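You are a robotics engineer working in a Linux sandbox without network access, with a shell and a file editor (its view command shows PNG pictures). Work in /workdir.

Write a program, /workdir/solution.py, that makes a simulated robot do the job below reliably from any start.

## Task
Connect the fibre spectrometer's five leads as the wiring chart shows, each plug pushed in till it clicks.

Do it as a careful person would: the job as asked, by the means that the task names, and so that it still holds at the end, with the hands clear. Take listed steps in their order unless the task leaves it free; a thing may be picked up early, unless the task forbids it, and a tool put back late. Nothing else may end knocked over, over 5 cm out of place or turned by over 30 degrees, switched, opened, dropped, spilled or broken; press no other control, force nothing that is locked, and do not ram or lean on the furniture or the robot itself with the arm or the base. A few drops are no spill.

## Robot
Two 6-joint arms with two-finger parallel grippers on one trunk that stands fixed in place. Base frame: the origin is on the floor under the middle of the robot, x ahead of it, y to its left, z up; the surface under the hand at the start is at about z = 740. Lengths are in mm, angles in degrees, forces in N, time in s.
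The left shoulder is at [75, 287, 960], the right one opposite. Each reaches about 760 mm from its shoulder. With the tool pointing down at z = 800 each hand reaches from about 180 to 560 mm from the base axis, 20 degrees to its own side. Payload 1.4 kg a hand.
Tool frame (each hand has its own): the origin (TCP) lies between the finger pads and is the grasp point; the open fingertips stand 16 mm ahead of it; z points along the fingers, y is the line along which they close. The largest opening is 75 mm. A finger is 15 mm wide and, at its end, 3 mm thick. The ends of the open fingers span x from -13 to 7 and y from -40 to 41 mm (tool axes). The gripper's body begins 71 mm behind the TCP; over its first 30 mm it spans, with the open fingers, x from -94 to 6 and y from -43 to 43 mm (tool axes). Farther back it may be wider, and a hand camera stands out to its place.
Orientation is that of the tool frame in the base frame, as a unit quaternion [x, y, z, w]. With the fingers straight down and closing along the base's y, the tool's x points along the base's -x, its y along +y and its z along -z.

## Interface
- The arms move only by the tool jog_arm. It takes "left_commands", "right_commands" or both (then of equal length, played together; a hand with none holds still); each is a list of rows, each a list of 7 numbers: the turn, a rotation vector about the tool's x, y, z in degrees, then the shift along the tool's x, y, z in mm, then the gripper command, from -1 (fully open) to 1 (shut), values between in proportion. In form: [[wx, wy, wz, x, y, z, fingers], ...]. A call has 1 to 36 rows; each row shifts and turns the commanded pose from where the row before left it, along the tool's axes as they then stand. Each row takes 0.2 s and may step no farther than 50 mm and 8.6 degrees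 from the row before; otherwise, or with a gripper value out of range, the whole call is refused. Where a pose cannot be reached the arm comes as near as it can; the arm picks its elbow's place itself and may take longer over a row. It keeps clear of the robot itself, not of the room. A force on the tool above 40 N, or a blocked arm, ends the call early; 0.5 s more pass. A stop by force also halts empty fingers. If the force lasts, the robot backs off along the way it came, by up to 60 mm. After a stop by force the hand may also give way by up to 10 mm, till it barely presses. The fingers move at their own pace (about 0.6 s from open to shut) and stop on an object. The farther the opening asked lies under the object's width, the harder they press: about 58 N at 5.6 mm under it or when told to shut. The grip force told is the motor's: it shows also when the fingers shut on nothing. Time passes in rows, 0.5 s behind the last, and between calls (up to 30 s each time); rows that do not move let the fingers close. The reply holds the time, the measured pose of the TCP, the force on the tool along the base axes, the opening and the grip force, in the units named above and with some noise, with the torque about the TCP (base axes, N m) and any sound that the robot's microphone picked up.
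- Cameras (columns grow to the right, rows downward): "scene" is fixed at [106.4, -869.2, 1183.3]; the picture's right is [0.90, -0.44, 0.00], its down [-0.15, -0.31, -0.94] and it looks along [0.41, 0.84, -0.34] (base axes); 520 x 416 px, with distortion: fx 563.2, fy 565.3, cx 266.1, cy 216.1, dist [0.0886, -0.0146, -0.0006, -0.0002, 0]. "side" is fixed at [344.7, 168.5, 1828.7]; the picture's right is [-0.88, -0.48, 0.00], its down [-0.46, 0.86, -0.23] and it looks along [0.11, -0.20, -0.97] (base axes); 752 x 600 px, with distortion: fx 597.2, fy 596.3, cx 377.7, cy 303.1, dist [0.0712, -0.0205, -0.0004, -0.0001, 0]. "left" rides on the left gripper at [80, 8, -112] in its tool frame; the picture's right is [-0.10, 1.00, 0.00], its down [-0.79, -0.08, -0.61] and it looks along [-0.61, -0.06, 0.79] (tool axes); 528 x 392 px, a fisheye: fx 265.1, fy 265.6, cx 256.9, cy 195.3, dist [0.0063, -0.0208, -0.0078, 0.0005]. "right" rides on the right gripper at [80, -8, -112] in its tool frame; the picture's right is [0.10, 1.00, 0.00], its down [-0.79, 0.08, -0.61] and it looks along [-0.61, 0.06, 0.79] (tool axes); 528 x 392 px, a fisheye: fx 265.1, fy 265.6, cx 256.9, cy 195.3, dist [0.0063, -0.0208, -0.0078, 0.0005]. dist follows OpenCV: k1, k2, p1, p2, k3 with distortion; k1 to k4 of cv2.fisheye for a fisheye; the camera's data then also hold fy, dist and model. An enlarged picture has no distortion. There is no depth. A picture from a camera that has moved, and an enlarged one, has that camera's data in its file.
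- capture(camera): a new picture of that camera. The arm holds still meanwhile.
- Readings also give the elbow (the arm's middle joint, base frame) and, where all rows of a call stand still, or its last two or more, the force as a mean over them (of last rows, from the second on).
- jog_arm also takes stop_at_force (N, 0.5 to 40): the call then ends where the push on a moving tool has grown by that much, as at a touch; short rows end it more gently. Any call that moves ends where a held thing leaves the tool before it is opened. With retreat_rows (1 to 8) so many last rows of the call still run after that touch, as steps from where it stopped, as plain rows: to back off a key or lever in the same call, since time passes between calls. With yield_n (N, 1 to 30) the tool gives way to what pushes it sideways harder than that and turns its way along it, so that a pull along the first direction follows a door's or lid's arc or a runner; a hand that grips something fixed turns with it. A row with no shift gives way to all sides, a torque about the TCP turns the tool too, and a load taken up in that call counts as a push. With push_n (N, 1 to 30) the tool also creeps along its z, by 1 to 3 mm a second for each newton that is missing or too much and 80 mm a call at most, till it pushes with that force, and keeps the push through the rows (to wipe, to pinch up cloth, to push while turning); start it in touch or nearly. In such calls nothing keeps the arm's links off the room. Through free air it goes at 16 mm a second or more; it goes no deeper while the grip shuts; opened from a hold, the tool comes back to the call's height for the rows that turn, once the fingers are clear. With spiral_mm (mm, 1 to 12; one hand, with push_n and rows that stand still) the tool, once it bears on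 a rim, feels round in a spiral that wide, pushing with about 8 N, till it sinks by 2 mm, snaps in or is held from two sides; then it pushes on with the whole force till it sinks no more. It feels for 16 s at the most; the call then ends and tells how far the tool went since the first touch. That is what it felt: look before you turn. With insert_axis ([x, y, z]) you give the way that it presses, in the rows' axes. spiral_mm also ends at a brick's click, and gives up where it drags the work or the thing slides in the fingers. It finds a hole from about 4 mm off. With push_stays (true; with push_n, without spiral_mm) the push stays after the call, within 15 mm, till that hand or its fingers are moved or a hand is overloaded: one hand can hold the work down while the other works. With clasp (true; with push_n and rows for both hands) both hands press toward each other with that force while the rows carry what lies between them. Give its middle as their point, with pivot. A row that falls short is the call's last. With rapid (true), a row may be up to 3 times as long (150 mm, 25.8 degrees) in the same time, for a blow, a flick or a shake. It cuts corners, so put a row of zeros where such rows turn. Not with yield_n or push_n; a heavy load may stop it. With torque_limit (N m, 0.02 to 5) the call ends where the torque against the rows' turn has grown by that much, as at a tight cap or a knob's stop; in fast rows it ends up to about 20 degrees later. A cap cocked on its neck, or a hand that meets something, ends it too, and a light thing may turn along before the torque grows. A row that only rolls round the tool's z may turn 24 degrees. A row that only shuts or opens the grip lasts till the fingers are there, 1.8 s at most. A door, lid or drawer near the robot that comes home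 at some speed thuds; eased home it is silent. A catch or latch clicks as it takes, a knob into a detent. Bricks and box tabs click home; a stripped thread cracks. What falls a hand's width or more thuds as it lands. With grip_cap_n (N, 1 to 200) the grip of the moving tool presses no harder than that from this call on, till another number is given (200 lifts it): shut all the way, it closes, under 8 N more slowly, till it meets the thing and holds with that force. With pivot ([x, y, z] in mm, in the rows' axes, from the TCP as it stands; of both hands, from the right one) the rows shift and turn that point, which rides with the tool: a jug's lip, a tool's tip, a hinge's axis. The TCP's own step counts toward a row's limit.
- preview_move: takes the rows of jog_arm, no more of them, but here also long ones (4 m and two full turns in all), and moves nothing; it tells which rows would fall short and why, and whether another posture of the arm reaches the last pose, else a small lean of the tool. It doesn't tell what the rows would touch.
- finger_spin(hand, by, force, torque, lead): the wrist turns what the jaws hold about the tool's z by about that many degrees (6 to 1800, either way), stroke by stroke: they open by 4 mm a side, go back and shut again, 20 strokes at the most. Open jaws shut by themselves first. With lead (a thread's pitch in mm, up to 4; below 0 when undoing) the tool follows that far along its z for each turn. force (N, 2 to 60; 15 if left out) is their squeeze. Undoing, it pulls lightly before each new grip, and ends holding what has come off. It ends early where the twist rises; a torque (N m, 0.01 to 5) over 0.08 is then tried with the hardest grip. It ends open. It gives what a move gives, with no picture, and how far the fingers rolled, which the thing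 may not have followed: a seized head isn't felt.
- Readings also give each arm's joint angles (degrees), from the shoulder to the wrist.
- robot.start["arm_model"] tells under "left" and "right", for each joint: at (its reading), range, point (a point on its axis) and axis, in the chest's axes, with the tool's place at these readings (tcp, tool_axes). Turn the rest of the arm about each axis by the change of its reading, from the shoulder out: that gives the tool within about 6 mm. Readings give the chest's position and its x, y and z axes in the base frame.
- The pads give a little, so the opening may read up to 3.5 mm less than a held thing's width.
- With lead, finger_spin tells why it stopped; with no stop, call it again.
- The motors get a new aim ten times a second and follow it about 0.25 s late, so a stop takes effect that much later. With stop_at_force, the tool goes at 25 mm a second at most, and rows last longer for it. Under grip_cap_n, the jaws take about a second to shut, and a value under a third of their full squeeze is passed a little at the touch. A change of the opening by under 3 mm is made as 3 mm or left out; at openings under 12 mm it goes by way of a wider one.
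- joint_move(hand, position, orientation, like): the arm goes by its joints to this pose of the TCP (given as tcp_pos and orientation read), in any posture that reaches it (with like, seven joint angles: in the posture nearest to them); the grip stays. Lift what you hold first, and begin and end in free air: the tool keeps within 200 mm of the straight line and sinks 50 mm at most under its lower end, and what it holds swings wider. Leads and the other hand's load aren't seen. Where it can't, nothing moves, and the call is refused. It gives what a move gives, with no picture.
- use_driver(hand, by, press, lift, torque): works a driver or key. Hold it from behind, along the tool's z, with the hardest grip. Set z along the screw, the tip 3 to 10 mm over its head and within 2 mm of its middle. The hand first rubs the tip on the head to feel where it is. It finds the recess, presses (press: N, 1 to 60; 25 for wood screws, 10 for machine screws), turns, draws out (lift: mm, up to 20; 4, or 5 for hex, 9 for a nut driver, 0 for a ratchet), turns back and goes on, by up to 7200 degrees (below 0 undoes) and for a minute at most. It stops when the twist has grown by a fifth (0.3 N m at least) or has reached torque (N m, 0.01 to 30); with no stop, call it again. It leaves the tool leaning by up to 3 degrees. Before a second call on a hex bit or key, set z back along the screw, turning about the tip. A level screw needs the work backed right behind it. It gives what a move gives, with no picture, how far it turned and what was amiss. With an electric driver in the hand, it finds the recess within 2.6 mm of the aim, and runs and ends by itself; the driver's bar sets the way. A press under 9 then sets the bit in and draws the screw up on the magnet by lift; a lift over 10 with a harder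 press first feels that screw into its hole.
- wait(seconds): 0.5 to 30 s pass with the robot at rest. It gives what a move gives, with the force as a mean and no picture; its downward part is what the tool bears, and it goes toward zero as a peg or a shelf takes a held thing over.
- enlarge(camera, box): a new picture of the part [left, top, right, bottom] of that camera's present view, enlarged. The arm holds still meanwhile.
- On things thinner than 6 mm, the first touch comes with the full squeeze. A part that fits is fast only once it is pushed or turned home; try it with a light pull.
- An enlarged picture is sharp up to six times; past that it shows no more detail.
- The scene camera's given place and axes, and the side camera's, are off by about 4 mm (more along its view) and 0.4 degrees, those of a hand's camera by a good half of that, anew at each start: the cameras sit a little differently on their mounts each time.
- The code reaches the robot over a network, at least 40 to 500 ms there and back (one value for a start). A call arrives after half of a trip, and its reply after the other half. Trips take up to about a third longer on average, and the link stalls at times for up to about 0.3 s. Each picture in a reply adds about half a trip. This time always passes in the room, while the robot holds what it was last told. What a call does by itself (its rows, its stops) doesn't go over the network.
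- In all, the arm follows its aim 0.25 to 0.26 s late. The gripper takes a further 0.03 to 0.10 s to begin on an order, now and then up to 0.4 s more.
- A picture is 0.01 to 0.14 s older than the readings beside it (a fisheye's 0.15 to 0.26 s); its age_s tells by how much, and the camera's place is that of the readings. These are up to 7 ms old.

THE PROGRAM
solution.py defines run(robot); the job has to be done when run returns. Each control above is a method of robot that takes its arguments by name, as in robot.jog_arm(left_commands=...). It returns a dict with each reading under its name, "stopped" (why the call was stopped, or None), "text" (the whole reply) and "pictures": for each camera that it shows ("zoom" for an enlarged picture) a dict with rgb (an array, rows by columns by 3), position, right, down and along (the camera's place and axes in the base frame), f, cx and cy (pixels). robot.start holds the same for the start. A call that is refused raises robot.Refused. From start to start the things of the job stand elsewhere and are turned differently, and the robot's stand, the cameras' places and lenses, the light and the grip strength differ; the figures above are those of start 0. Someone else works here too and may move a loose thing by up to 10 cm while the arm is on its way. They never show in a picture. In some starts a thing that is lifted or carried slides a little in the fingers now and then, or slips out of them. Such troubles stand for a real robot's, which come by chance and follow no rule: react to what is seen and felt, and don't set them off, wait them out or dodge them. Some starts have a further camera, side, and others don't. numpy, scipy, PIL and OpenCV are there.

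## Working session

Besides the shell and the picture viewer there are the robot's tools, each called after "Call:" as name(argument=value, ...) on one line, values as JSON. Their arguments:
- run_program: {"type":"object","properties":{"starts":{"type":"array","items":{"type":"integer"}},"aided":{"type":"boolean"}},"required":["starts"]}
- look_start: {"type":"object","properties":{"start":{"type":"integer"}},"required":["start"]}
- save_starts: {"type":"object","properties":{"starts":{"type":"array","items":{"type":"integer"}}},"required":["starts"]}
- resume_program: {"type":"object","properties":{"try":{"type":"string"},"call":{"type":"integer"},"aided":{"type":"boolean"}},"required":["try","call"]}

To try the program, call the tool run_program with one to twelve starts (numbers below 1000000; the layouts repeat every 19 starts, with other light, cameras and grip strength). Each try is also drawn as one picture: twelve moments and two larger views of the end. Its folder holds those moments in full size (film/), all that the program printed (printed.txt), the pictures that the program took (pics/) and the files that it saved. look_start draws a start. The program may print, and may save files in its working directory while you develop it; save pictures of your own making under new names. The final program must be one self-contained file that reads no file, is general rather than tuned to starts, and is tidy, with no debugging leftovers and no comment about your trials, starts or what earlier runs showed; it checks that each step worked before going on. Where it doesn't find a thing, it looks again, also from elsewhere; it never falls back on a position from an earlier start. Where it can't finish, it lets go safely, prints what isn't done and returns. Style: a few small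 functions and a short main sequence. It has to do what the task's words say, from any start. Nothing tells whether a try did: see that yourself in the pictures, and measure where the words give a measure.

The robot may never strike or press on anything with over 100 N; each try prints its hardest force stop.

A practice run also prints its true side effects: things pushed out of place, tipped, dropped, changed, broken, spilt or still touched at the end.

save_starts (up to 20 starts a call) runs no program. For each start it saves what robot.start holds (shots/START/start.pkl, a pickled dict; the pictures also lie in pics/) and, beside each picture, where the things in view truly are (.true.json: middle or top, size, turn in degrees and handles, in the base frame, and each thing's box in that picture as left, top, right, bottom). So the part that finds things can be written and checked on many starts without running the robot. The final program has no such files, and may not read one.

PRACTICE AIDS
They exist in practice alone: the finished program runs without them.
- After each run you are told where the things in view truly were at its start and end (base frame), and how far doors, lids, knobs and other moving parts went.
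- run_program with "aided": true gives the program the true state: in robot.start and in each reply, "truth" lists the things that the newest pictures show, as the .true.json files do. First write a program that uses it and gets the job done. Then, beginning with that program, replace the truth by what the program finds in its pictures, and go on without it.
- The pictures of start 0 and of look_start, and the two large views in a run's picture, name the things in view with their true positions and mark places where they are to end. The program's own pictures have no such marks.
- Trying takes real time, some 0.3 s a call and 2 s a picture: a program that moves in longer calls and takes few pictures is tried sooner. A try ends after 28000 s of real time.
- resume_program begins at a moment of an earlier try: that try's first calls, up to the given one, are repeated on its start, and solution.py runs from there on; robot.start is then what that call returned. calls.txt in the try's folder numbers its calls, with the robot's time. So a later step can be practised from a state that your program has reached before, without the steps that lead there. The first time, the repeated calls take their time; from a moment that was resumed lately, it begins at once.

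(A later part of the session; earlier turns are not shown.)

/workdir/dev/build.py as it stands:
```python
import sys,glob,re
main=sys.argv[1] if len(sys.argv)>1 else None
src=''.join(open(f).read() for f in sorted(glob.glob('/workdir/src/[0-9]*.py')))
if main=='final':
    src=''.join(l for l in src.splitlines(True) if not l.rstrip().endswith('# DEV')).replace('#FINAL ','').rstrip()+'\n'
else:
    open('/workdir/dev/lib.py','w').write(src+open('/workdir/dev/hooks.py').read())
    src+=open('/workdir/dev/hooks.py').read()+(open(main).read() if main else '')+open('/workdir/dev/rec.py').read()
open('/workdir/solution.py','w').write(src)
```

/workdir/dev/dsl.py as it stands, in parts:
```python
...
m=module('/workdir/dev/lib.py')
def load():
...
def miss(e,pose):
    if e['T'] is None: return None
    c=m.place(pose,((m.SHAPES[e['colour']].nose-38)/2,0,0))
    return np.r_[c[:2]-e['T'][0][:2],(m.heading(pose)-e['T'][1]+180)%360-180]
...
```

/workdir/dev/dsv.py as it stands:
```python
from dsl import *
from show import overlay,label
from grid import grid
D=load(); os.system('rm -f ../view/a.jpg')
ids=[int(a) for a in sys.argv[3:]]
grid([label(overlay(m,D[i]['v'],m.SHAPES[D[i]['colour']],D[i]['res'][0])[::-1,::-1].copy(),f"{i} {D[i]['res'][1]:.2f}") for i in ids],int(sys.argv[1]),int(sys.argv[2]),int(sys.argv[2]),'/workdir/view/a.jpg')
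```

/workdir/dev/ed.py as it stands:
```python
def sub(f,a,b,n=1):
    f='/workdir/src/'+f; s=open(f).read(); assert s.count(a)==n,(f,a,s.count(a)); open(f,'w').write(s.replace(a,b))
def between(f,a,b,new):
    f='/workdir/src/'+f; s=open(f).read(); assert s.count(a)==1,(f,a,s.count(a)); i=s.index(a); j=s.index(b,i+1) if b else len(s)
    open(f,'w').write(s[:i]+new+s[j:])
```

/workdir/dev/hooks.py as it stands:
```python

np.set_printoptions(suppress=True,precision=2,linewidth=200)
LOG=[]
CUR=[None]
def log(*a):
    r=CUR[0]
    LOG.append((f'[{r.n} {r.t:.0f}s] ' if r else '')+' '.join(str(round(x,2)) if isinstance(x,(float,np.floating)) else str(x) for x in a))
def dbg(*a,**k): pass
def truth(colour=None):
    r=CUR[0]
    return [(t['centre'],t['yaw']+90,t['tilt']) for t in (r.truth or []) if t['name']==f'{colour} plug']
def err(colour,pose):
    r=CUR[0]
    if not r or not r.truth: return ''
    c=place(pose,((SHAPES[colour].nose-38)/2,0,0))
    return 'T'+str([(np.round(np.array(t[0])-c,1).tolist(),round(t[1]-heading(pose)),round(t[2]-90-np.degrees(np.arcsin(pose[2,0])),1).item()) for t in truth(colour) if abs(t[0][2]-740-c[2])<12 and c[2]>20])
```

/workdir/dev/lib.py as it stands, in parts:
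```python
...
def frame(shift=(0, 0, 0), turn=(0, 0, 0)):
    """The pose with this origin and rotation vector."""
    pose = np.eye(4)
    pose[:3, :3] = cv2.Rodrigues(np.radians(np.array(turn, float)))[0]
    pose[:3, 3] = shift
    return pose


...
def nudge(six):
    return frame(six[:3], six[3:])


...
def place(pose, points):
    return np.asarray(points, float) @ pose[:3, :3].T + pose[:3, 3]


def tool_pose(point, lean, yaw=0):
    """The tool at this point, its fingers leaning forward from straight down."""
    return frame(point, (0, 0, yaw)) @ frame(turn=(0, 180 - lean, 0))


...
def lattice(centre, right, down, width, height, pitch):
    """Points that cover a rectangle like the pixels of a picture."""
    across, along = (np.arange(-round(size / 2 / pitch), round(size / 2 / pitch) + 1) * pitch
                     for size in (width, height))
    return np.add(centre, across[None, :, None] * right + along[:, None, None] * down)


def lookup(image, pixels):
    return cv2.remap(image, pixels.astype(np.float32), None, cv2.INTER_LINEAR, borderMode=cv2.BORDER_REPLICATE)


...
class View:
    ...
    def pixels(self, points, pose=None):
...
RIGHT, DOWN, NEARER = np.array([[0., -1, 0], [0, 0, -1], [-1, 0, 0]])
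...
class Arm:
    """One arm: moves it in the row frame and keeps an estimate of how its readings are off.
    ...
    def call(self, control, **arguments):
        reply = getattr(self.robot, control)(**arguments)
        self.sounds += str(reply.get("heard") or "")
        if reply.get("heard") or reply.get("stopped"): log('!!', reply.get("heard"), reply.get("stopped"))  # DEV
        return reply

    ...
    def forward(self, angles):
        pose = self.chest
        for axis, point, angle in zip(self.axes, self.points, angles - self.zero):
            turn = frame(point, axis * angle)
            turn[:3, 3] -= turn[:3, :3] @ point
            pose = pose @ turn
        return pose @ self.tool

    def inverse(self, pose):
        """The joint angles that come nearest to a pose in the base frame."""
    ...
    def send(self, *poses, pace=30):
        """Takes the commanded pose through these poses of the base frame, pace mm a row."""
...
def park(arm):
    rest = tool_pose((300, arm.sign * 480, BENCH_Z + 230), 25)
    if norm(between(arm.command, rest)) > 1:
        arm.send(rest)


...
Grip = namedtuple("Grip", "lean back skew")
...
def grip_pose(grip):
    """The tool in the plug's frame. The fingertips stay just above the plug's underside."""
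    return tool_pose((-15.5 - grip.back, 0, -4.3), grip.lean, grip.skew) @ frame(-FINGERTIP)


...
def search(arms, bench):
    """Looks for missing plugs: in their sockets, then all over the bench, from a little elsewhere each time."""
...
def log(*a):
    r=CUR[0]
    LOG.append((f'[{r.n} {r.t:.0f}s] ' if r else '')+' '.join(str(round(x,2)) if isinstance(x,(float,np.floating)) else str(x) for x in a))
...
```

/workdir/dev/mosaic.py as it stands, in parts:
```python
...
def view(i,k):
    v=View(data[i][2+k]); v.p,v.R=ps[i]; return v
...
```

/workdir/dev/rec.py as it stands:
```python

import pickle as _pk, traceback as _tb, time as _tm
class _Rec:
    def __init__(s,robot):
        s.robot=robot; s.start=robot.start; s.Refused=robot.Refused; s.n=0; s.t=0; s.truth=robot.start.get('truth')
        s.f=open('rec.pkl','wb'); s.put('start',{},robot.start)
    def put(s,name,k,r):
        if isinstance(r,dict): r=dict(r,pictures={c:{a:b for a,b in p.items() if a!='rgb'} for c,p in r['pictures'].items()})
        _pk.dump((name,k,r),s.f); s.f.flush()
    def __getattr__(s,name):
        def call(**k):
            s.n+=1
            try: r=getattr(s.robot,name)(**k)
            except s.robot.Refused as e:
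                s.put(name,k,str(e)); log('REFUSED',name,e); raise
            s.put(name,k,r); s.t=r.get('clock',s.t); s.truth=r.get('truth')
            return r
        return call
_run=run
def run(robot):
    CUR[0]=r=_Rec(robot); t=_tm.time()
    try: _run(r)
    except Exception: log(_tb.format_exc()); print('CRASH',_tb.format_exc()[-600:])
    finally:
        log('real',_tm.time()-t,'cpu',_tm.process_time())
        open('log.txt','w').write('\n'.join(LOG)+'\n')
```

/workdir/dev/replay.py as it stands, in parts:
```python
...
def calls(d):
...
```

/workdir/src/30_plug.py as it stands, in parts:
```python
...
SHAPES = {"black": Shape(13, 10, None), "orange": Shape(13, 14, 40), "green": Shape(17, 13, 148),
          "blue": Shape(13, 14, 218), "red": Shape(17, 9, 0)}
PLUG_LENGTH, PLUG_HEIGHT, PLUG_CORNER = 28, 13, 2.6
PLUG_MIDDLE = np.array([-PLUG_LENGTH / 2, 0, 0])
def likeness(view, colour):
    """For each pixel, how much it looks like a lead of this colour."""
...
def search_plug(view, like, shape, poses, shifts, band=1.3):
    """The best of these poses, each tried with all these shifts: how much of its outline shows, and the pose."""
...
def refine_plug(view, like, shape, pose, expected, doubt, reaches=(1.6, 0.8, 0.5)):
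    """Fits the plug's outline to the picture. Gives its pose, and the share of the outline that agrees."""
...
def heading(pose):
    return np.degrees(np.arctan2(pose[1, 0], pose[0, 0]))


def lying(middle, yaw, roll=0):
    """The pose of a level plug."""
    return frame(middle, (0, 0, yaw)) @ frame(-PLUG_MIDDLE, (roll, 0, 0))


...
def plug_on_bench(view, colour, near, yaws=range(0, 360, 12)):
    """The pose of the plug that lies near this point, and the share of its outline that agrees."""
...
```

View /workdir/view/a.jpg

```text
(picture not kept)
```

```bash
cd /workdir/dev; cat > e1.py <<'E'
from ed import *
between('30_plug.py','def plug_on_bench','def plug_in_hand','''def plug_on_bench(view, colour, near, yaws=range(0, 360, 12)):
    """The pose of the plug that lies near this point, and the share of its outline that agrees."""
    like, shape, results = likeness(view, colour), SHAPES[colour], []
    wide, fine = (lattice((0, 0, 0), NEARER, RIGHT, 20 * pitch, 20 * pitch, pitch).reshape(-1, 3) for pitch in (1.5, 0.5))
    _, rough = search_plug(view, like, shape, [lying((*near[:2], PLUG_HEIGHT / 2), yaw) for yaw in yaws], wide, 1.6)
    x, y, _ = place(rough, PLUG_MIDDLE)
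    for (height, roll), yaw in product({shape.width: 90, PLUG_HEIGHT: 0}.items(), (heading(rough), heading(rough) + 180)):
        poses = [lying((x, y, height / 2), yaw + turn, roll) for turn in range(-10, 11, 2)]
        _, pose = search_plug(view, like, shape, poses, fine, 0.6)
        results.append(refine_plug(view, like, shape, pose, pose, (5, 5, 0.5, 3, 2, 10)))
    return max(results, key=lambda result: result[1] + 0.08 * result[0][2, 2])


''')
E
python3 e1.py; python3 build.py; cat > dse.py <<'E'
from dsl import *
import time
from multiprocessing import Pool
D=load()
def one(i):
    e=D[i]; t=time.process_time()
    r=m.plug_on_bench(e['v'],e['colour'],e['near']) if e['who']=='survey' else m.plug_on_bench(e['v'],e['colour'],e['near'],e['yaws'])
    return r,time.process_time()-t
cv2.setNumThreads(1)
with Pool(2) as p: R=p.map(one,range(len(D)),8)
pickle.dump([r[0] for r in R],open('res.pkl','wb')); print('time',np.mean([r[1] for r in R]))
for i,(e,(r,_)) in enumerate(zip(D,R)):
    d=miss(e,r[0]); s=r[1]
    if (d is None and s>.4) or (d is not None and (s<.7 or abs(d[2])>2.5 or (e['who']=='survey' and abs(d).max()>2.5))): print(i,e['run'],e['n'],e['who'],e['colour'],None if d is None else d.round(1),round(s,2))
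E
time OMP_NUM_THREADS=1 OPENBLAS_NUM_THREADS=1 python3 dse.py
```

```text
time 0.17050717262464193
1 013_start0 31 survey black [-0.4 -0.3 -1.5] 0.69
15 013_start0 113 survey black None 0.44
26 013_start0 308 survey blue None 0.75
31 013_start0 352 survey black None 0.57
37 013_start0 434 survey orange None 1.0
47 013_start0 566 survey blue [-1.4 -0.5 -1.3] 0.7
110 015_start1 320 grasp green [  -1.4   -0.5 -179.6] 0.82
118 015_start1 423 survey black None 0.46
129 015_start1 585 survey black None 0.41
133 015_start1 596 survey black None 0.42
142 015_start1 641 survey black None 0.44
143 015_start1 652 survey black [ 0.2  0.8 -0.3] 0.68
156 015_start1 701 survey black None 0.41
163 015_start10 54 survey black None 0.4
202 015_start3 40 survey black [-0.4  0.4  2.6] 0.77
212 015_start3 144 survey black None 0.42
213 015_start3 145 survey black None 0.45
250 015_start3 530 survey black [  -0.3    0.8 -179.8] 0.76
257 015_start3 574 survey black [   1.1   -0.2 -179.9] 0.74
274 015_start4 44 survey black None 0.42
299 015_start4 317 survey black None 0.46
real	0m32.155s
user	0m59.292s
sys	0m2.230s
```

```bash
cd /workdir/dev; cat > e1.py <<'E'
from ed import *
sub('30_plug.py','''    return max(results, key=lambda result: result[1] + 0.08 * result[0][2, 2])
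''','''
    def merit(pose, share):
        tail = lookup(like, view.pixels(place(pose, lattice((-PLUG_LENGTH - 8, 0, 0), NEARER, RIGHT, 12, 2, 1))))
        return share + 0.08 * pose[2, 2] + 0.5 * tail.mean()
    return max(results, key=lambda result: merit(*result))
''')
E
python3 e1.py; python3 build.py;  OMP_NUM_THREADS=1 OPENBLAS_NUM_THREADS=1 python3 dse.py; sed -i "s/^ids=/R=pickle.load(open('res.pkl','rb'))\nfor e,r in zip(D,R): e['res']=r\nids=/" dsv.py; python3 dsv.py 5 300 1 26 31 47 110 118 143 202 250 299
```

```text
time 0.16503872893123195
1 013_start0 31 survey black [-0.4 -0.3 -1.5] 0.69
15 013_start0 113 survey black None 0.44
26 013_start0 308 survey blue None 0.75
31 013_start0 352 survey black None 0.57
37 013_start0 434 survey orange None 1.0
47 013_start0 566 survey blue [-1.4 -0.5 -1.3] 0.7
110 015_start1 320 grasp green [  -1.4   -0.5 -179.6] 0.82
118 015_start1 423 survey black None 0.46
129 015_start1 585 survey black None 0.41
133 015_start1 596 survey black None 0.42
142 015_start1 641 survey black None 0.44
143 015_start1 652 survey black [ 0.2  0.8 -0.3] 0.68
156 015_start1 701 survey black None 0.41
163 015_start10 54 survey black None 0.4
202 015_start3 40 survey black [-0.4  0.4  2.6] 0.77
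212 015_start3 144 survey black None 0.42
213 015_start3 145 survey black None 0.45
250 015_start3 530 survey black [ 0.3 -0.2 -0. ] 0.68
274 015_start4 44 survey black None 0.42
299 015_start4 317 survey black None 0.46
```

View /workdir/view/a.jpg

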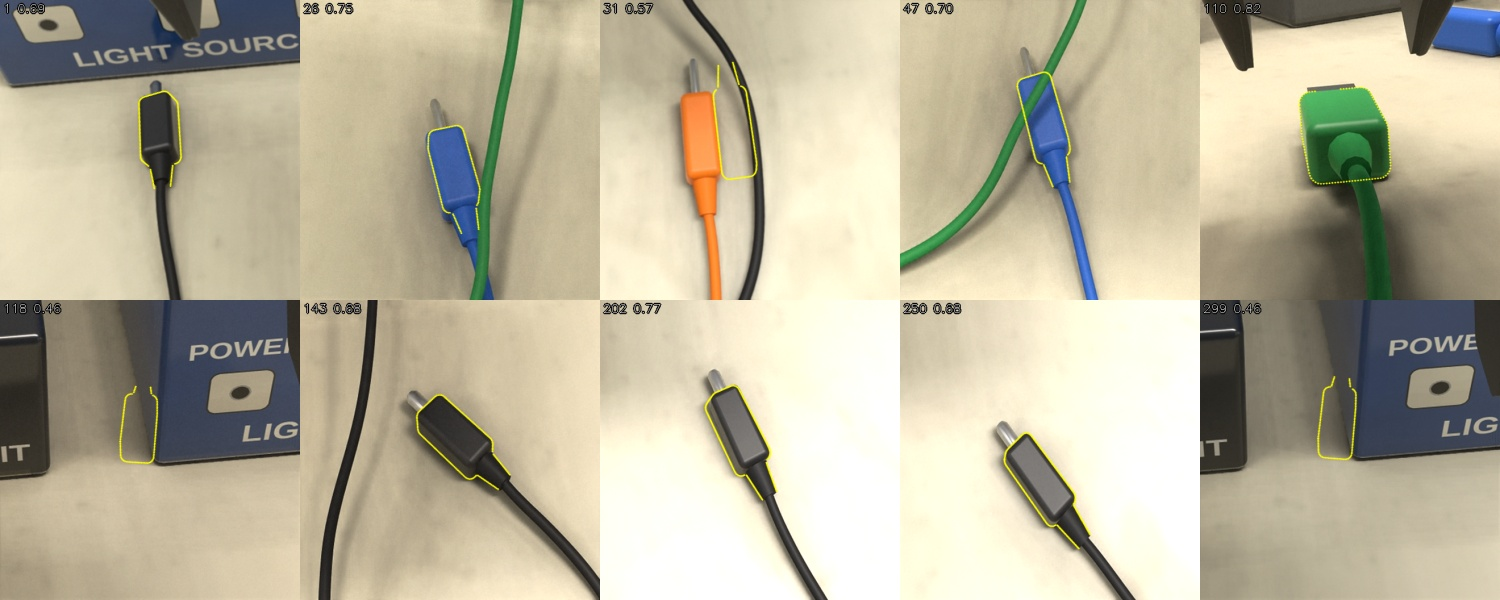

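```bash
cd /workdir/dev; cat > t1.py <<'E'
from dsl import *
D=load(); R=pickle.load(open('res.pkl','rb')); rows=[]
for i,(e,(pose,s)) in enumerate(zip(D,R)):
    like=m.likeness(e['v'],e['colour'])
    ins=m.lookup(like,e['v'].pixels(m.place(pose,m.lattice((-19,0,0),m.NEARER,m.RIGHT,32,5,1))))
    rows.append((e['colour'],e['T'] is not None,s,np.percentile(ins,30)-np.median(like),i))
for c in m.SHAPES:
    for t in (True,False):
        x=sorted([(round(float(r[3]),2),round(float(r[2]),2),r[4]) for r in rows if r[0]==c and r[1]==t],reverse=not t)
        print(c,t,len(x),x[:9])
E
python3 t1.py
```

```text
black True 69 [(0.6, 0.68, 250), (0.61, 0.72, 257), (0.62, 0.72, 255), (0.62, 0.85, 256), (0.71, 0.77, 202), (0.74, 0.94, 241), (0.76, 0.99, 201), (0.78, 0.76, 254), (0.83, 0.81, 153)]
black False 54 [(0.7, 0.38, 160), (0.69, 0.24, 144), (0.66, 0.46, 299), (0.66, 0.42, 133), (0.62, 0.46, 118), (0.62, 0.41, 156), (0.61, 0.4, 139), (0.6, 0.44, 142), (0.51, 0.22, 150)]
orange True 69 [(0.0, 0.75, 71), (0.54, 0.98, 43), (0.56, 0.98, 44), (0.56, 0.99, 261), (0.71, 1.0, 292), (0.72, 0.85, 263), (0.72, 0.99, 262), (0.74, 0.76, 271), (0.74, 0.96, 220)]
orange False 1 [(0.8, 1.0, 37)]
green True 50 [(0.43, 0.96, 324), (0.47, 0.98, 82), (0.47, 0.99, 112), (0.49, 0.97, 204), (0.51, 0.86, 223), (0.54, 0.78, 229), (0.54, 0.79, 106), (0.54, 0.97, 78), (0.55, 0.95, 221)]
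green False 0 []
blue True 53 [(0.87, 0.99, 207), (0.88, 1.0, 214), (0.89, 0.7, 47), (0.89, 0.87, 199), (0.89, 0.99, 206), (0.91, 1.0, 168), (0.94, 1.0, 24), (0.95, 1.0, 10), (0.95, 1.0, 227)]
blue False 2 [(0.95, 0.75, 26), (0.0, 0.0, 27)]
red True 51 [(0.8, 0.98, 191), (0.8, 0.99, 84), (0.8, 0.99, 173), (0.81, 1.0, 63), (0.82, 0.99, 58), (0.83, 1.0, 85), (0.86, 0.99, 329), (0.87, 1.0, 193), (0.88, 0.99, 171)]
red False 0 []
```

```bash
cd /workdir/dev; ls ../shots | tr '\n' ' '; ls ../shots/3 ../shots/3/pics 2>/dev/null; cat > t2.py <<'E'
from dsl import *
import json
for s in range(19):
    st=pickle.load(open(f'/workdir/shots/{s}/start.pkl','rb'))
    T={}
    for f in glob.glob(f'/workdir/shots/{s}/**/*.true.json',recursive=True):
        j=json.load(open(f)); j=j if isinstance(j,list) else j.get('things',j)
        for x in j: T[x['name']]=x
    if s==0: print({k:v for k,v in T.items() if 'light' in k})
    print(s,list(T)[:0],T['light source'].get('centre',T['light source'].get('top')) if 'light source' in T else list(T))
E
python3 t2.py 2>&1 | cut -c1-600; grep -h ' base ' ../runs/01[35]*/log.txt | cut -c1-70
```

```text
0 1 10 11 12 13 14 15 16 17 18 19 2 3 4 5 6 7 8 9 ../shots/3:
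pics
start.pkl

../shots/3/pics:
000_left.json
000_left.png
000_left.true.json
000_right.json
000_right.png
000_right.true.json
000_scene.json
000_scene.png
000_scene.true.json
000_side.json
000_side.png
000_side.true.json
{}
0 [] ['power lead', 'black plug', 'fibre lead', 'orange plug', 'shutter lead', 'green plug', 'blue plug', 'data lead', 'red plug']
1 [] ['power lead', 'black plug', 'fibre lead', 'orange plug', 'shutter lead', 'green plug', 'blue plug', 'data lead', 'red plug']
2 [] ['power lead', 'black plug', 'fibre lead', 'orange plug', 'shutter lead', 'green plug', 'blue plug', 'data lead', 'red plug']
3 [] ['power lead', 'black plug', 'fibre lead', 'orange plug', 'shutter lead', 'green plug', 'blue plug', 'data lead', 'red plug']
4 [] ['power lead', 'black plug', 'fibre lead', 'orange plug', 'shutter lead', 'green plug', 'blue plug', 'data lead', 'red plug']
5 [] ['power lead', 'black plug', 'fibre lead', 'orange plug', 'shutter lead', 'green plug', 'blue plug', 'data lead', 'red plug']
6 [] ['power lead', 'black plug', 'fibre lead', 'orange plug', 'shutter lead', 'green plug', 'blue plug', 'data lead', 'red plug']
7 [] ['power lead', 'black plug', 'fibre lead', 'orange plug', 'shutter lead', 'green plug', 'blue plug', 'data lead', 'red plug']
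8 [] ['power lead', 'black plug', 'fibre lead', 'orange plug', 'shutter lead', 'green plug', 'blue plug', 'data lead', 'red plug']
9 [] ['power lead', 'black plug', 'fibre lead', 'orange plug', 'shutter lead', 'green plug', 'blue plug', 'data lead', 'red plug']
10 [] ['power lead', 'black plug', 'fibre lead', 'orange plug', 'shutter lead', 'green plug', 'blue plug', 'data lead', 'red plug']
11 [] ['power lead', 'black plug', 'fibre lead', 'orange plug', 'shutter lead', 'green plug', 'blue plug', 'data lead', 'red plug']
12 [] ['power lead', 'black plug', 'fibre lead', 'orange plug', 'shutter lead', 'green plug', 'blue plug', 'data lead', 'red plug']
13 [] ['power lead', 'black plug', 'fibre lead', 'orange plug', 'shutter lead', 'green plug', 'blue plug', 'data lead', 'red plug']
14 [] ['power lead', 'black plug', 'fibre lead', 'orange plug', 'shutter lead', 'green plug', 'blue plug', 'data lead', 'red plug']
15 [] ['power lead', 'black plug', 'fibre lead', 'orange plug', 'shutter lead', 'green plug', 'blue plug', 'data lead', 'red plug']
16 [] ['power lead', 'black plug', 'fibre lead', 'orange plug', 'shutter lead', 'green plug', 'blue plug', 'data lead', 'red plug']
17 [] ['power lead', 'black plug', 'fibre lead', 'orange plug', 'shutter lead', 'green plug', 'blue plug', 'data lead', 'red plug']
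18 [] ['power lead', 'black plug', 'fibre lead', 'orange plug', 'shutter lead', 'green plug', 'blue plug', 'data lead', 'red plug']
[25 29s] left base [-548.   -141.46 -740.  ] [ 0.2   1.39 -0.3  -2.02 
[60 68s] right base [-548.   -130.29 -740.  ] [ -0.16   0.94  -0.61  -
[25 35s] left base [-512.   -233.65 -740.  ] [ 0.09  1.19 -0.14  0.23 
[61 85s] right base [-512.   -259.36 -740.  ] [-0.2   1.19 -1.31  4.75
[34 40s] left base [-560.   -235.15 -740.  ] [-0.26  0.71 -0.43  1.75 
[78 92s] right base [-560.   -242.58 -740.  ] [-0.05  1.09 -0.88  1.44
[42 46s] left base [-560.   -187.69 -740.  ] [-0.41  1.29  0.2   0.7  
[92 99s] right base [-560.   -158.45 -740.  ] [  0.15   0.57  -0.67  -
[35 50s] left base [-560.   -233.88 -740.  ] [ 0.04  0.31 -0.67  0.42 
[79 113s] right base [-560.   -227.57 -740.  ] [ 0.13  1.41  0.01 -2.3
[34 40s] left base [-560.   -184.44 -740.  ] [-0.04  1.11 -0.06  1.23 
[82 94s] right base [-560.   -192.38 -740.  ] [ 0.23  0.49 -0.1   0.99
[34 38s] left base [-560.   -121.48 -740.  ] [  0.11   0.7    0.3    2
[79 87s] right base [-548.   -122.42 -740.  ] [  0.91   1.37  -0.13  -
```

```bash
cd /workdir/dev; cat > t2.py <<'E'
from dsl import *
st=pickle.load(open(f'/workdir/shots/0/start.pkl','rb'))
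class R: start=st
arms=[m.Arm(R,s,[]) for s in ('left','right')]; a=arms[0]
print(a.limits, a.points)
for X in (445,500,565,580):
  for lean in (34,46,60):
    print(X,lean,[ (y,int(a.inverse(m.frame((X,y,780))@m.grip_pose(m.Grip(lean,0,0)))[2])) for y in (287,150,50,0,-50,-100)])
print('hover poses')
for p,lean in (((-45,0,170),25),((-95,0,110),42),((-130,0,200),10),((-40,0,115),22),((-115,0,72),5),((-190,0,190),0)):
    print(p,lean,[(y,int(a.inverse(m.frame((565,y,740))@m.tool_pose(p,lean))[2])) for y in (287,150,50,0,-50,-100)])
E
python3 t2.py; python3 - <<'E'
import sys; sys.path.insert(0,'/workdir/dev')
from replay import *
c=calls('/workdir/runs/015_start15'); print(c[-1][2]['text'][:1500])
E
```

```text
[[-148.  173.]
 [ -88.  118.]
 [   2.  175.]
 [ -88.   88.]
 [   2.  178.]
 [-118.  118.]] [[ 60.  300.  -40.9]
 [ 74.9 286.7   0. ]
 [119.4 247.  257.2]
 [304.7  81.7 301.5]
 [334.2  55.4 227.5]
 [304.8  81.8 192.2]]
445 34 [(287, 135), (150, 125), (50, 109), (0, 98), (-50, 84), (-100, 67)]
445 46 [(287, 147), (150, 137), (50, 120), (0, 109), (-50, 97), (-100, 81)]
445 60 [(287, 159), (150, 148), (50, 131), (0, 120), (-50, 108), (-100, 93)]
500 34 [(287, 120), (150, 111), (50, 95), (0, 84), (-50, 69), (-100, 47)]
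500 46 [(287, 134), (150, 125), (50, 109), (0, 98), (-50, 85), (-100, 68)]
500 60 [(287, 146), (150, 137), (50, 121), (0, 111), (-50, 98), (-100, 84)]
565 34 [(287, 101), (150, 92), (50, 75), (0, 62), (-50, 40), (-100, 29)]
565 46 [(287, 117), (150, 108), (50, 92), (0, 81), (-50, 66), (-100, 44)]
565 60 [(287, 130), (150, 121), (50, 107), (0, 96), (-50, 84), (-100, 67)]
580 34 [(287, 97), (150, 87), (50, 70), (0, 55), (-50, 25), (-100, 27)]
580 46 [(287, 112), (150, 104), (50, 88), (0, 76), (-50, 61), (-100, 34)]
580 60 [(287, 126), (150, 117), (50, 103), (0, 92), (-50, 80), (-100, 63)]
hover poses
(-45, 0, 170) 25 [(287, 84), (150, 74), (50, 52), (0, 26), (-50, 26), (-100, 27)]
(-95, 0, 110) 42 [(287, 128), (150, 119), (50, 103), (0, 92), (-50, 78), (-100, 60)]
(-130, 0, 200) 10 [(287, 84), (150, 74), (50, 52), (0, 26), (-50, 7), (-100, 9)]
(-40, 0, 115) 22 [(287, 85), (150, 75), (50, 54), (0, 31), (-50, 26), (-100, 27)]
(-115, 0, 72) 5 [(287, 90), (150, 81), (50, 61), (0, 43), (-50, 22), (-100, 32)]
(-190, 0, 190) 0 [(287, 92), (150, 83), (50, 64), (0, 47), (-50, 11), (-100, 6)]
clock: 37.0
left_tcp_pos: [320.7, -43.6, 832.1]
left_orientation: [-0.131, 0.925, 0.011, 0.357]
left_ft_force: [-0.3, 2.3, 0.8]
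left_wrist_torque: [0.0, 0.0, 0.0]
left_finger_gap: 75.1
left_gripper_force: 0.1
left_joint angles: [62.6, 32.0, 0.0, 102.1, 30.7, 129.5, 73.2]
left_elbow: [133.0, 158.0, 1184.0]
left hand out of reach, approached as far as the arm can: row 3 (row 3: the arm would meet the robot's body; short by 8.0 mm and 1.0 degrees)
right_tcp_pos: [299.6, -480.1, 970.1]
right_orientation: [-0.001, 0.977, -0.001, 0.214]
right_ft_force: [0.1, -0.7, 0.0]
right_wrist_torque: [-0.02, 0.01, -0.01]
right_finger_gap: 75.1
right_gripper_force: 0.1
right_joint angles: [-40.6, -4.3, 0.0, 111.2, 53.8, 74.2, -38.0]
right_elbow: [60.1, -300.1, 1222.8]
left joints allow a turn about the tool's z of: [0.0, -40.0]
chest position: [0.1, 0.1, 960.0]
chest axes: [[1.0, 0.0, 0.0], [0.0, 1.0, 0.0], [0.0, 0.0, 1.0]]
```

```bash
cd /workdir/dev; cat > x_prev.py <<'E'

def run(robot):
    arms=[Arm(robot,s,[]) for s in ('left','right')]
    park(arms[1]); a=arms[0]; a.send(tool_pose((400,150,900),38))
    for lean,z in ((46,750),(40,810),(5,812),(10,940)):
      for yaw in (-40,0,40):
        for x in (250,300,350,400):
            line=''
            for y in (-100,-30,40,110,200,290,400):
                p=tool_pose((x,y,z),lean,yaw); q=a.inverse(p)
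                ok=norm(between(p,a.forward(q)))<1 and q[2]>50 and abs(a.limits-q[:,None]).min()>4
                if not ok: line+=' -'; continue
                s=between(a.command,p); r=a.call('preview_move',left_commands=[[*s[3:].tolist(),*s[:3].tolist(),-1]])
                line+=' B' if 'body' in r['text'] else ' X' if 'short by' in r['text'] else ' o'
                log('T',lean,z,yaw,x,y,q,{k:v for k,v in r.items()})
            log('MAP',lean,z,yaw,x,line)
E
python3 build.py x_prev.py; python3 lint.py
```

```text
unused []
```

Call:
run_program(starts=[15])

```text
start 15: the program ran to its end; ended at 112 s after 299 calls; force stops 0; side effects: none; picture: runs/016_start15/film.png
truly, at the start (base frame, mm): power lead middle [294.0, 145.0, 743.0]; black plug middle [414.0, 187.0, 746.0], turned -93.0 degrees; black plug middle [409.0, 92.0, 746.0], turned -93.0 degrees; fibre lead middle [286.0, -31.0, 743.0]; orange plug middle [385.0, 52.0, 746.0], turned -72.0 degrees; orange plug middle [415.0, -40.0, 746.0], turned -72.0 degrees; shutter lead middle [258.0, -105.0, 744.0]; green plug middle [345.0, -14.0, 746.0], turned -65.0 degrees; green plug middle [389.0, -98.0, 746.0], turned -66.0 degrees; fibre lead middle [308.0, -200.0, 743.0]; blue plug middle [427.0, -155.0, 746.0], turned -88.0 degrees; blue plug middle [429.0, -251.0, 746.0], turned -89.0 degrees; data lead middle [265.0, -386.0, 743.0]; red plug middle [392.0, -375.0, 746.0], turned -107.0 degrees; red plug middle [363.0, -467.0, 746.0], turned -107.0 degrees
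truly, at the end (base frame, mm): power lead middle [294.0, 145.0, 743.0]; black plug middle [414.0, 187.0, 746.0], turned -93.0 degrees; black plug middle [409.0, 92.0, 746.0], turned -93.0 degrees; fibre lead middle [286.0, -31.0, 743.0]; orange plug middle [385.0, 52.0, 746.0], turned -72.0 degrees; orange plug middle [415.0, -40.0, 746.0], turned -72.0 degrees; shutter lead middle [258.0, -105.0, 744.0]; green plug middle [345.0, -14.0, 746.0], turned -65.0 degrees; green plug middle [389.0, -98.0, 746.0], turned -66.0 degrees; fibre lead middle [308.0, -200.0, 743.0]; blue plug middle [427.0, -155.0, 746.0], turned -88.0 degrees; blue plug middle [429.0, -251.0, 746.0], turned -89.0 degrees; data lead middle [265.0, -386.0, 743.0]; red plug middle [392.0, -375.0, 746.0], turned -107.0 degrees; red plug middle [363.0, -467.0, 746.0], turned -107.0 degrees; wiring chart middle [726.0, -136.0, 916.0], turned -91.0 degrees
```

```bash
cd /workdir/runs/016_start15; grep MAP log.txt | cut -d' ' -f4- | paste - - - -; grep -m1 " T " log.txt | cut -c1-900; grep -m2 "body" log.txt | cut -c1-900; grep " T " log.txt | grep -v body | grep 'short by' | head -3 | cut -c1-500
```

```text
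46 750 -40 250  B B B B - - B	46 750 -40 300  o o o o o o o	46 750 -40 350  o o o o o o o	46 750 -40 400  o o o o o o o
46 750 0 250  B B B B - - -	46 750 0 300  B B B B B - B	46 750 0 350  o o o o o o o	46 750 0 400  o o o o o o o
46 750 40 250  - - - B B - -	46 750 40 300  - o o o o o o	46 750 40 350  - o o o o o o	46 750 40 400  - o o o o o o
40 810 -40 250  B B B B - B B	40 810 -40 300  o o o o o o o	40 810 -40 350  o o o o o o o	40 810 -40 400  o o o o o o o
40 810 0 250  B B B B B - B	40 810 0 300  B B B B B B B	40 810 0 350  o o o o o o o	40 810 0 400  o o o o o o o
40 810 40 250  - - B B B B -	40 810 40 300  o o o o o o o	40 810 40 350  - o o o o o o	40 810 40 400  - o o o o o o
5 812 -40 250  o o o o o o o	5 812 -40 300  o o o o o o o	5 812 -40 350  - o o o o o o	5 812 -40 400  - o o o o o o
5 812 0 250  o o o o o o o	5 812 0 300  o o o o o o o	5 812 0 350  - o o o o o o	5 812 0 400  - o o o o o o
5 812 40 250  o o o o o o o	5 812 40 300  o o o o o o o	5 812 40 350  o o o o o o o	5 812 40 400  - o o o o o o
10 940 -40 250  o o o o o o o	10 940 -40 300  - o o o o o o	10 940 -40 350  - o o o o o o	10 940 -40 400  - - o o o o o
10 940 0 250  o o o o o o o	10 940 0 300  - o o o o o o	10 940 0 350  - o o o o o o	10 940 0 400  - - o o o o o
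10 940 40 250  - o o o o o o	10 940 40 300  - o o o o o o	10 940 40 350  - o o o o o o	10 940 40 400  - - o o o o o
[3 6s] T 46 750 -40 250 -100 [ 70.47  38.14 124.19 -24.08 111.39  22.22] {'stopped': None, 'text': "left hand would fall short: row 1 (row 1: the arm would meet the robot's body; short by 132.0 mm and 17.0 degrees; no clear posture reaches the last pose from here; it does with the tool turned by [-8.0, 7.0, -11.0] degrees about the base axes)", 'left hand would fall short': "row 1 (row 1: the arm would meet the robot's body; short by 132.0 mm and 17.0 degrees; no clear posture reaches the last pose from here; it does with the tool turned by [-8.0, 7.0, -11.0] degrees about the base axes)", 'pictures': {}}
[3 6s] T 46 750 -40 250 -100 [ 70.47  38.14 124.19 -24.08 111.39  22.22] {'stopped': None, 'text': "left hand would fall short: row 1 (row 1: the arm would meet the robot's body; short by 132.0 mm and 17.0 degrees; no clear posture reaches the last pose from here; it does with the tool turned by [-8.0, 7.0, -11.0] degrees about the base axes)", 'left hand would fall short': "row 1 (row 1: the arm would meet the robot's body; short by 132.0 mm and 17.0 degrees; no clear posture reaches the last pose from here; it does with the tool turned by [-8.0, 7.0, -11.0] degrees about the base axes)", 'pictures': {}}
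[4 6s] T 46 750 -40 250 -30 [ 65.97  31.06 141.27 -35.28 108.36  18.69] {'stopped': None, 'text': "left hand would fall short: row 1 (row 1: the arm would meet the robot's body; short by 106.0 mm and 16.0 degrees; no clear posture reaches the last pose from here; it does with the tool turned by [-8.0, 7.0, -11.0] degrees about the base axes)", 'left hand would fall short': "row 1 (row 1: the arm would meet the robot's body; short by 106.0 mm and 16.0 degrees; no clear posture reaches the last pose from here; it does with the tool turned by [-8.0, 7.0, -11.0] degrees about the base axes)", 'pictures': {}}
```

```bash
cd /workdir/dev; cat > t2.py <<'E'
import json,glob
for s in range(19):
    T=set()
    for f in glob.glob(f'/workdir/shots/{s}/pics/*.true.json'):
        j=json.load(open(f)); j=j if isinstance(j,list) else j.get('things',j)
        for x in j:
            if 'plug' in x['name']: T.add((x['name'][:3],int(x['centre'][0]),int(x['centre'][1]),int(x['yaw']+90)))
    print(s,' '.join('%s(%d,%d,%d)'%t for t in sorted(T,key=lambda t:-t[2])))
E
python3 t2.py
```

```text
0 bla(508,245,9) ora(400,169,1) bla(524,150,9) ora(400,73,1) gre(498,15,5) gre(506,-80,5) blu(454,-148,23) blu(490,-236,21) red(507,-286,-7) red(492,-380,-9)
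1 bla(504,504,7) bla(516,409,7) ora(501,166,-6) ora(490,71,-6) gre(409,20,-22) blu(477,-65,13) gre(373,-69,-22) blu(498,-158,13) red(510,-253,-16) red(484,-346,-16)
2 bla(421,439,7) bla(433,344,7) ora(523,326,1) ora(524,230,1) gre(485,135,0) gre(485,39,0) blu(457,-3,16) blu(484,-96,16) red(397,-106,-23) red(359,-194,-23)
3 bla(375,455,18) bla(406,364,17) ora(387,262,-18) ora(350,175,-22) gre(412,92,25) gre(453,5,25) blu(453,-72,-15) blu(425,-164,-16) red(537,-214,-15) red(513,-307,-15)
4 bla(493,401,-32) bla(442,320,-32) ora(446,130,-11) gre(495,91,-5) ora(422,35,-10) gre(486,-4,-5) blu(544,-66,-16) blu(519,-159,-16) red(526,-252,-7) red(515,-348,-7)
5 bla(351,400,37) ora(490,333,6) bla(409,323,37) ora(499,237,6) gre(484,122,12) gre(504,28,12) blu(524,-78,-1) blu(522,-174,-1) red(447,-191,20) red(480,-281,20)
6 bla(356,492,-16) bla(329,400,-16) ora(379,305,-3) ora(374,209,-3) gre(405,146,18) gre(435,54,18) blu(425,-19,21) blu(459,-108,21) red(452,-249,29) red(499,-333,29)
7 bla(505,381,-37) bla(447,304,-37) ora(400,162,6) ora(409,66,6) gre(449,-12,-15) gre(424,-104,-15) blu(511,-242,23) blu(548,-330,23) red(483,-372,-5) red(475,-468,-5)
8 bla(455,423,-37) bla(397,346,-37) ora(372,295,13) ora(394,202,13) gre(439,105,4) gre(446,9,4) blu(435,-53,3) blu(440,-149,3) red(381,-234,14) red(405,-327,14)
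9 bla(472,450,-23) bla(433,362,-23) ora(461,275,15) ora(485,182,15) gre(495,92,-9) gre(480,-2,-9) blu(462,-47,9) red(381,-85,4) blu(477,-142,9) red(388,-181,4)
10 bla(458,376,38) bla(517,301,38) ora(443,271,16) ora(469,179,16) gre(549,84,-20) gre(517,-6,-20) blu(519,-83,-35) blu(464,-162,-35) red(424,-232,6) red(433,-327,6)
11 bla(384,414,39) bla(444,339,39) ora(409,104,-35) ora(354,25,-35) gre(361,-28,-2) blu(416,-82,-6) gre(357,-124,-2) blu(407,-177,-6) red(421,-329,28) red(465,-414,28)
12 bla(419,473,26) bla(459,386,20) ora(486,297,-11) ora(460,206,-16) gre(473,142,-2) gre(469,46,-2) blu(479,-45,-24) blu(440,-132,-24) red(529,-210,-13) red(507,-303,-13)
13 bla(417,384,-28) bla(371,300,-28) ora(459,224,-12) ora(439,130,-12) gre(406,49,18) gre(436,-42,18) blu(462,-144,-9) blu(448,-239,-9) red(457,-292,-11) red(439,-386,-11)
14 bla(508,496,-23) bla(470,408,-23) ora(475,248,-5) ora(466,153,-5) gre(383,126,23) gre(419,35,24) blu(446,-6,7) blu(464,-101,8) red(458,-192,-2) red(455,-288,-2)
15 bla(414,187,-3) bla(409,92,-3) ora(385,52,18) gre(345,-14,25) ora(415,-40,18) gre(389,-98,24) blu(427,-155,2) blu(429,-251,1) red(392,-375,-17) red(363,-467,-17)
16 bla(389,434,-16) bla(363,341,-16) ora(410,280,-10) ora(393,185,-10) gre(444,7,-30) blu(501,-62,-19) gre(392,-76,-26) blu(471,-153,-19) red(494,-259,16) red(520,-351,16)
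17 bla(438,369,-32) bla(387,287,-32) ora(371,182,37) ora(426,102,38) gre(510,18,-25) gre(468,-69,-25) blu(462,-175,-13) blu(440,-268,-13) red(532,-360,-27) red(489,-446,-27)
18 bla(418,360,8) bla(431,265,8) ora(362,151,12) ora(382,57,12) gre(439,0,-22) blu(488,-53,-5) gre(403,-89,-22) blu(480,-149,-5) red(434,-338,18) red(463,-429,18)
```

```bash
cd /workdir/dev; cat > t2.py <<'E'
from dsl import *
import re
p0=m.tool_pose((400,150,900),38); C=np.array(list(m.product((76,100),(-20,20),(-108,-132))))
rows=[]
for l in open('/workdir/runs/016_start15/log.txt'):
    if '] T ' not in l: continue
    lean,z,yaw,x,y=map(float,l.split()[3:8]); p=m.tool_pose((x,y,z),lean,yaw); s=m.between(p0,p)
    g=re.search(r'short by ([\d.]+) mm and ([\d.]+)',l); cam=m.place(p,C)[:,0].min()
    if g:
        f=1-float(g[1])/m.norm(s[:3]); q=p0@m.nudge(s*f)
        print('B',lean,yaw,x,y,'cam',round(cam),'short',g[1],g[2],'at',q[:3,3].round(),'cam',round(m.place(q,C)[:,0].min()),'wrist',m.place(q,(-43,0,-240)).round(), 'another' if 'no clear' not in l else '')
    elif cam<175: print('o',lean,yaw,x,y,'cam',round(cam),m.place(p,(-43,0,-240)).round())
E
python3 t2.py | awk 'NR%2==0' | head -70
```

```text
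B 46.0 -40.0 250.0 -30.0 cam 111 short 106.0 16.0 at [307.  39. 807.] cam 151 wrist [ 188.   96. 1012.] 
B 46.0 -40.0 250.0 110.0 cam 111 short 81.0 15.0 at [306. 125. 806.] cam 150 wrist [ 187.  183. 1011.] 
o 46.0 -40.0 300.0 -100.0 cam 161 [191.  -8. 948.]
o 46.0 -40.0 300.0 40.0 cam 161 [191. 132. 948.]
o 46.0 -40.0 300.0 200.0 cam 161 [191. 292. 948.]
o 46.0 -40.0 300.0 400.0 cam 161 [191. 492. 948.]
B 46.0 0.0 250.0 -30.0 cam 86 short 132.0 4.0 at [321.  55. 821.] cam 158 wrist [ 192.   55. 1028.] 
B 46.0 0.0 250.0 110.0 cam 86 short 102.0 4.0 at [321. 129. 821.] cam 158 wrist [ 191.  129. 1028.] 
B 46.0 0.0 300.0 -30.0 cam 136 short 63.0 2.0 at [325.  15. 787.] cam 161 wrist [189.  15. 990.] another
B 46.0 0.0 300.0 110.0 cam 136 short 40.0 2.0 at [322. 119. 782.] cam 158 wrist [185. 119. 984.] another
B 46.0 0.0 300.0 400.0 cam 136 short 79.0 2.0 at [326. 336. 788.] cam 162 wrist [190. 336. 991.] another
B 46.0 40.0 250.0 200.0 cam 111 short 94.0 17.0 at [315. 178. 815.] cam 157 wrist [ 195.  126. 1021.] 
o 46.0 40.0 300.0 40.0 cam 161 [191. -52. 948.]
o 46.0 40.0 300.0 200.0 cam 161 [191. 108. 948.]
o 46.0 40.0 300.0 400.0 cam 161 [191. 308. 948.]
B 40.0 -40.0 250.0 -30.0 cam 113 short 68.0 11.0 at [291.  19. 834.] cam 140 wrist [ 187.   77. 1047.] 
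B 40.0 -40.0 250.0 110.0 cam 113 short 47.0 10.0 at [289. 120. 834.] cam 139 wrist [ 186.  180. 1046.] 
B 40.0 -40.0 250.0 400.0 cam 113 short 83.0 11.0 at [291. 332. 834.] cam 140 wrist [ 187.  391. 1047.] another
o 40.0 -40.0 300.0 -30.0 cam 163 [ 207.   48. 1021.]
o 40.0 -40.0 300.0 110.0 cam 163 [ 207.  188. 1021.]
o 40.0 -40.0 300.0 290.0 cam 163 [ 207.  368. 1021.]
B 40.0 0.0 250.0 -100.0 cam 89 short 91.0 1.0 at [295. -25. 837.] cam 134 wrist [ 176.  -25. 1050.] 
B 40.0 0.0 250.0 40.0 cam 89 short 59.0 0.0 at [293.  71. 836.] cam 132 wrist [ 174.   71. 1048.] 
B 40.0 0.0 250.0 200.0 cam 89 short 51.0 0.0 at [292. 186. 835.] cam 131 wrist [ 173.  186. 1048.] 
B 40.0 0.0 300.0 -100.0 cam 139 short 64.0 0.0 at [323. -44. 830.] cam 161 wrist [ 203.  -44. 1043.] 
B 40.0 0.0 300.0 40.0 cam 139 short 35.0 0.0 at [320.  62. 828.] cam 159 wrist [ 200.   62. 1040.] 
B 40.0 0.0 300.0 200.0 cam 139 short 28.0 0.0 at [320. 190. 828.] cam 158 wrist [ 200.  190. 1040.] 
B 40.0 0.0 300.0 400.0 cam 139 short 64.0 0.0 at [323. 344. 830.] cam 161 wrist [ 203.  344. 1043.] 
B 40.0 40.0 250.0 110.0 cam 113 short 47.0 10.0 at [289. 120. 834.] cam 139 wrist [ 186.   61. 1046.] 
B 40.0 40.0 250.0 290.0 cam 113 short 58.0 10.0 at [289. 254. 833.] cam 139 wrist [ 185.  194. 1046.] 
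o 40.0 40.0 300.0 -30.0 cam 163 [ 207. -108. 1021.]
o 40.0 40.0 300.0 110.0 cam 163 [ 207.   32. 1021.]
o 40.0 40.0 300.0 290.0 cam 163 [ 207.  212. 1021.]
o 5.0 -40.0 250.0 -100.0 cam 152 [ 267. -114. 1055.]
o 5.0 -40.0 250.0 40.0 cam 152 [ 267.   26. 1055.]
o 5.0 -40.0 250.0 200.0 cam 152 [ 267.  186. 1055.]
o 5.0 -40.0 250.0 400.0 cam 152 [ 267.  386. 1055.]
o 5.0 0.0 250.0 -30.0 cam 139 [ 272.  -30. 1055.]
o 5.0 0.0 250.0 110.0 cam 139 [ 272.  110. 1055.]
o 5.0 0.0 250.0 290.0 cam 139 [ 272.  290. 1055.]
o 5.0 40.0 250.0 -100.0 cam 152 [ 267.  -86. 1055.]
o 5.0 40.0 250.0 40.0 cam 152 [ 267.   54. 1055.]
o 5.0 40.0 250.0 200.0 cam 152 [ 267.  214. 1055.]
o 5.0 40.0 250.0 400.0 cam 152 [ 267.  414. 1055.]
o 10.0 -40.0 250.0 -30.0 cam 144 [ 251.  -30. 1184.]
o 10.0 -40.0 250.0 110.0 cam 144 [ 251.  110. 1184.]
o 10.0 -40.0 250.0 290.0 cam 144 [ 251.  290. 1184.]
o 10.0 0.0 250.0 -100.0 cam 129 [ 251. -100. 1184.]
o 10.0 0.0 250.0 40.0 cam 129 [ 251.   40. 1184.]
o 10.0 0.0 250.0 200.0 cam 129 [ 251.  200. 1184.]
o 10.0 0.0 250.0 400.0 cam 129 [ 251.  400. 1184.]
o 10.0 40.0 250.0 40.0 cam 144 [ 251.   40. 1184.]
o 10.0 40.0 250.0 200.0 cam 144 [ 251.  200. 1184.]
o 10.0 40.0 250.0 400.0 cam 144 [ 251.  400. 1184.]
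```

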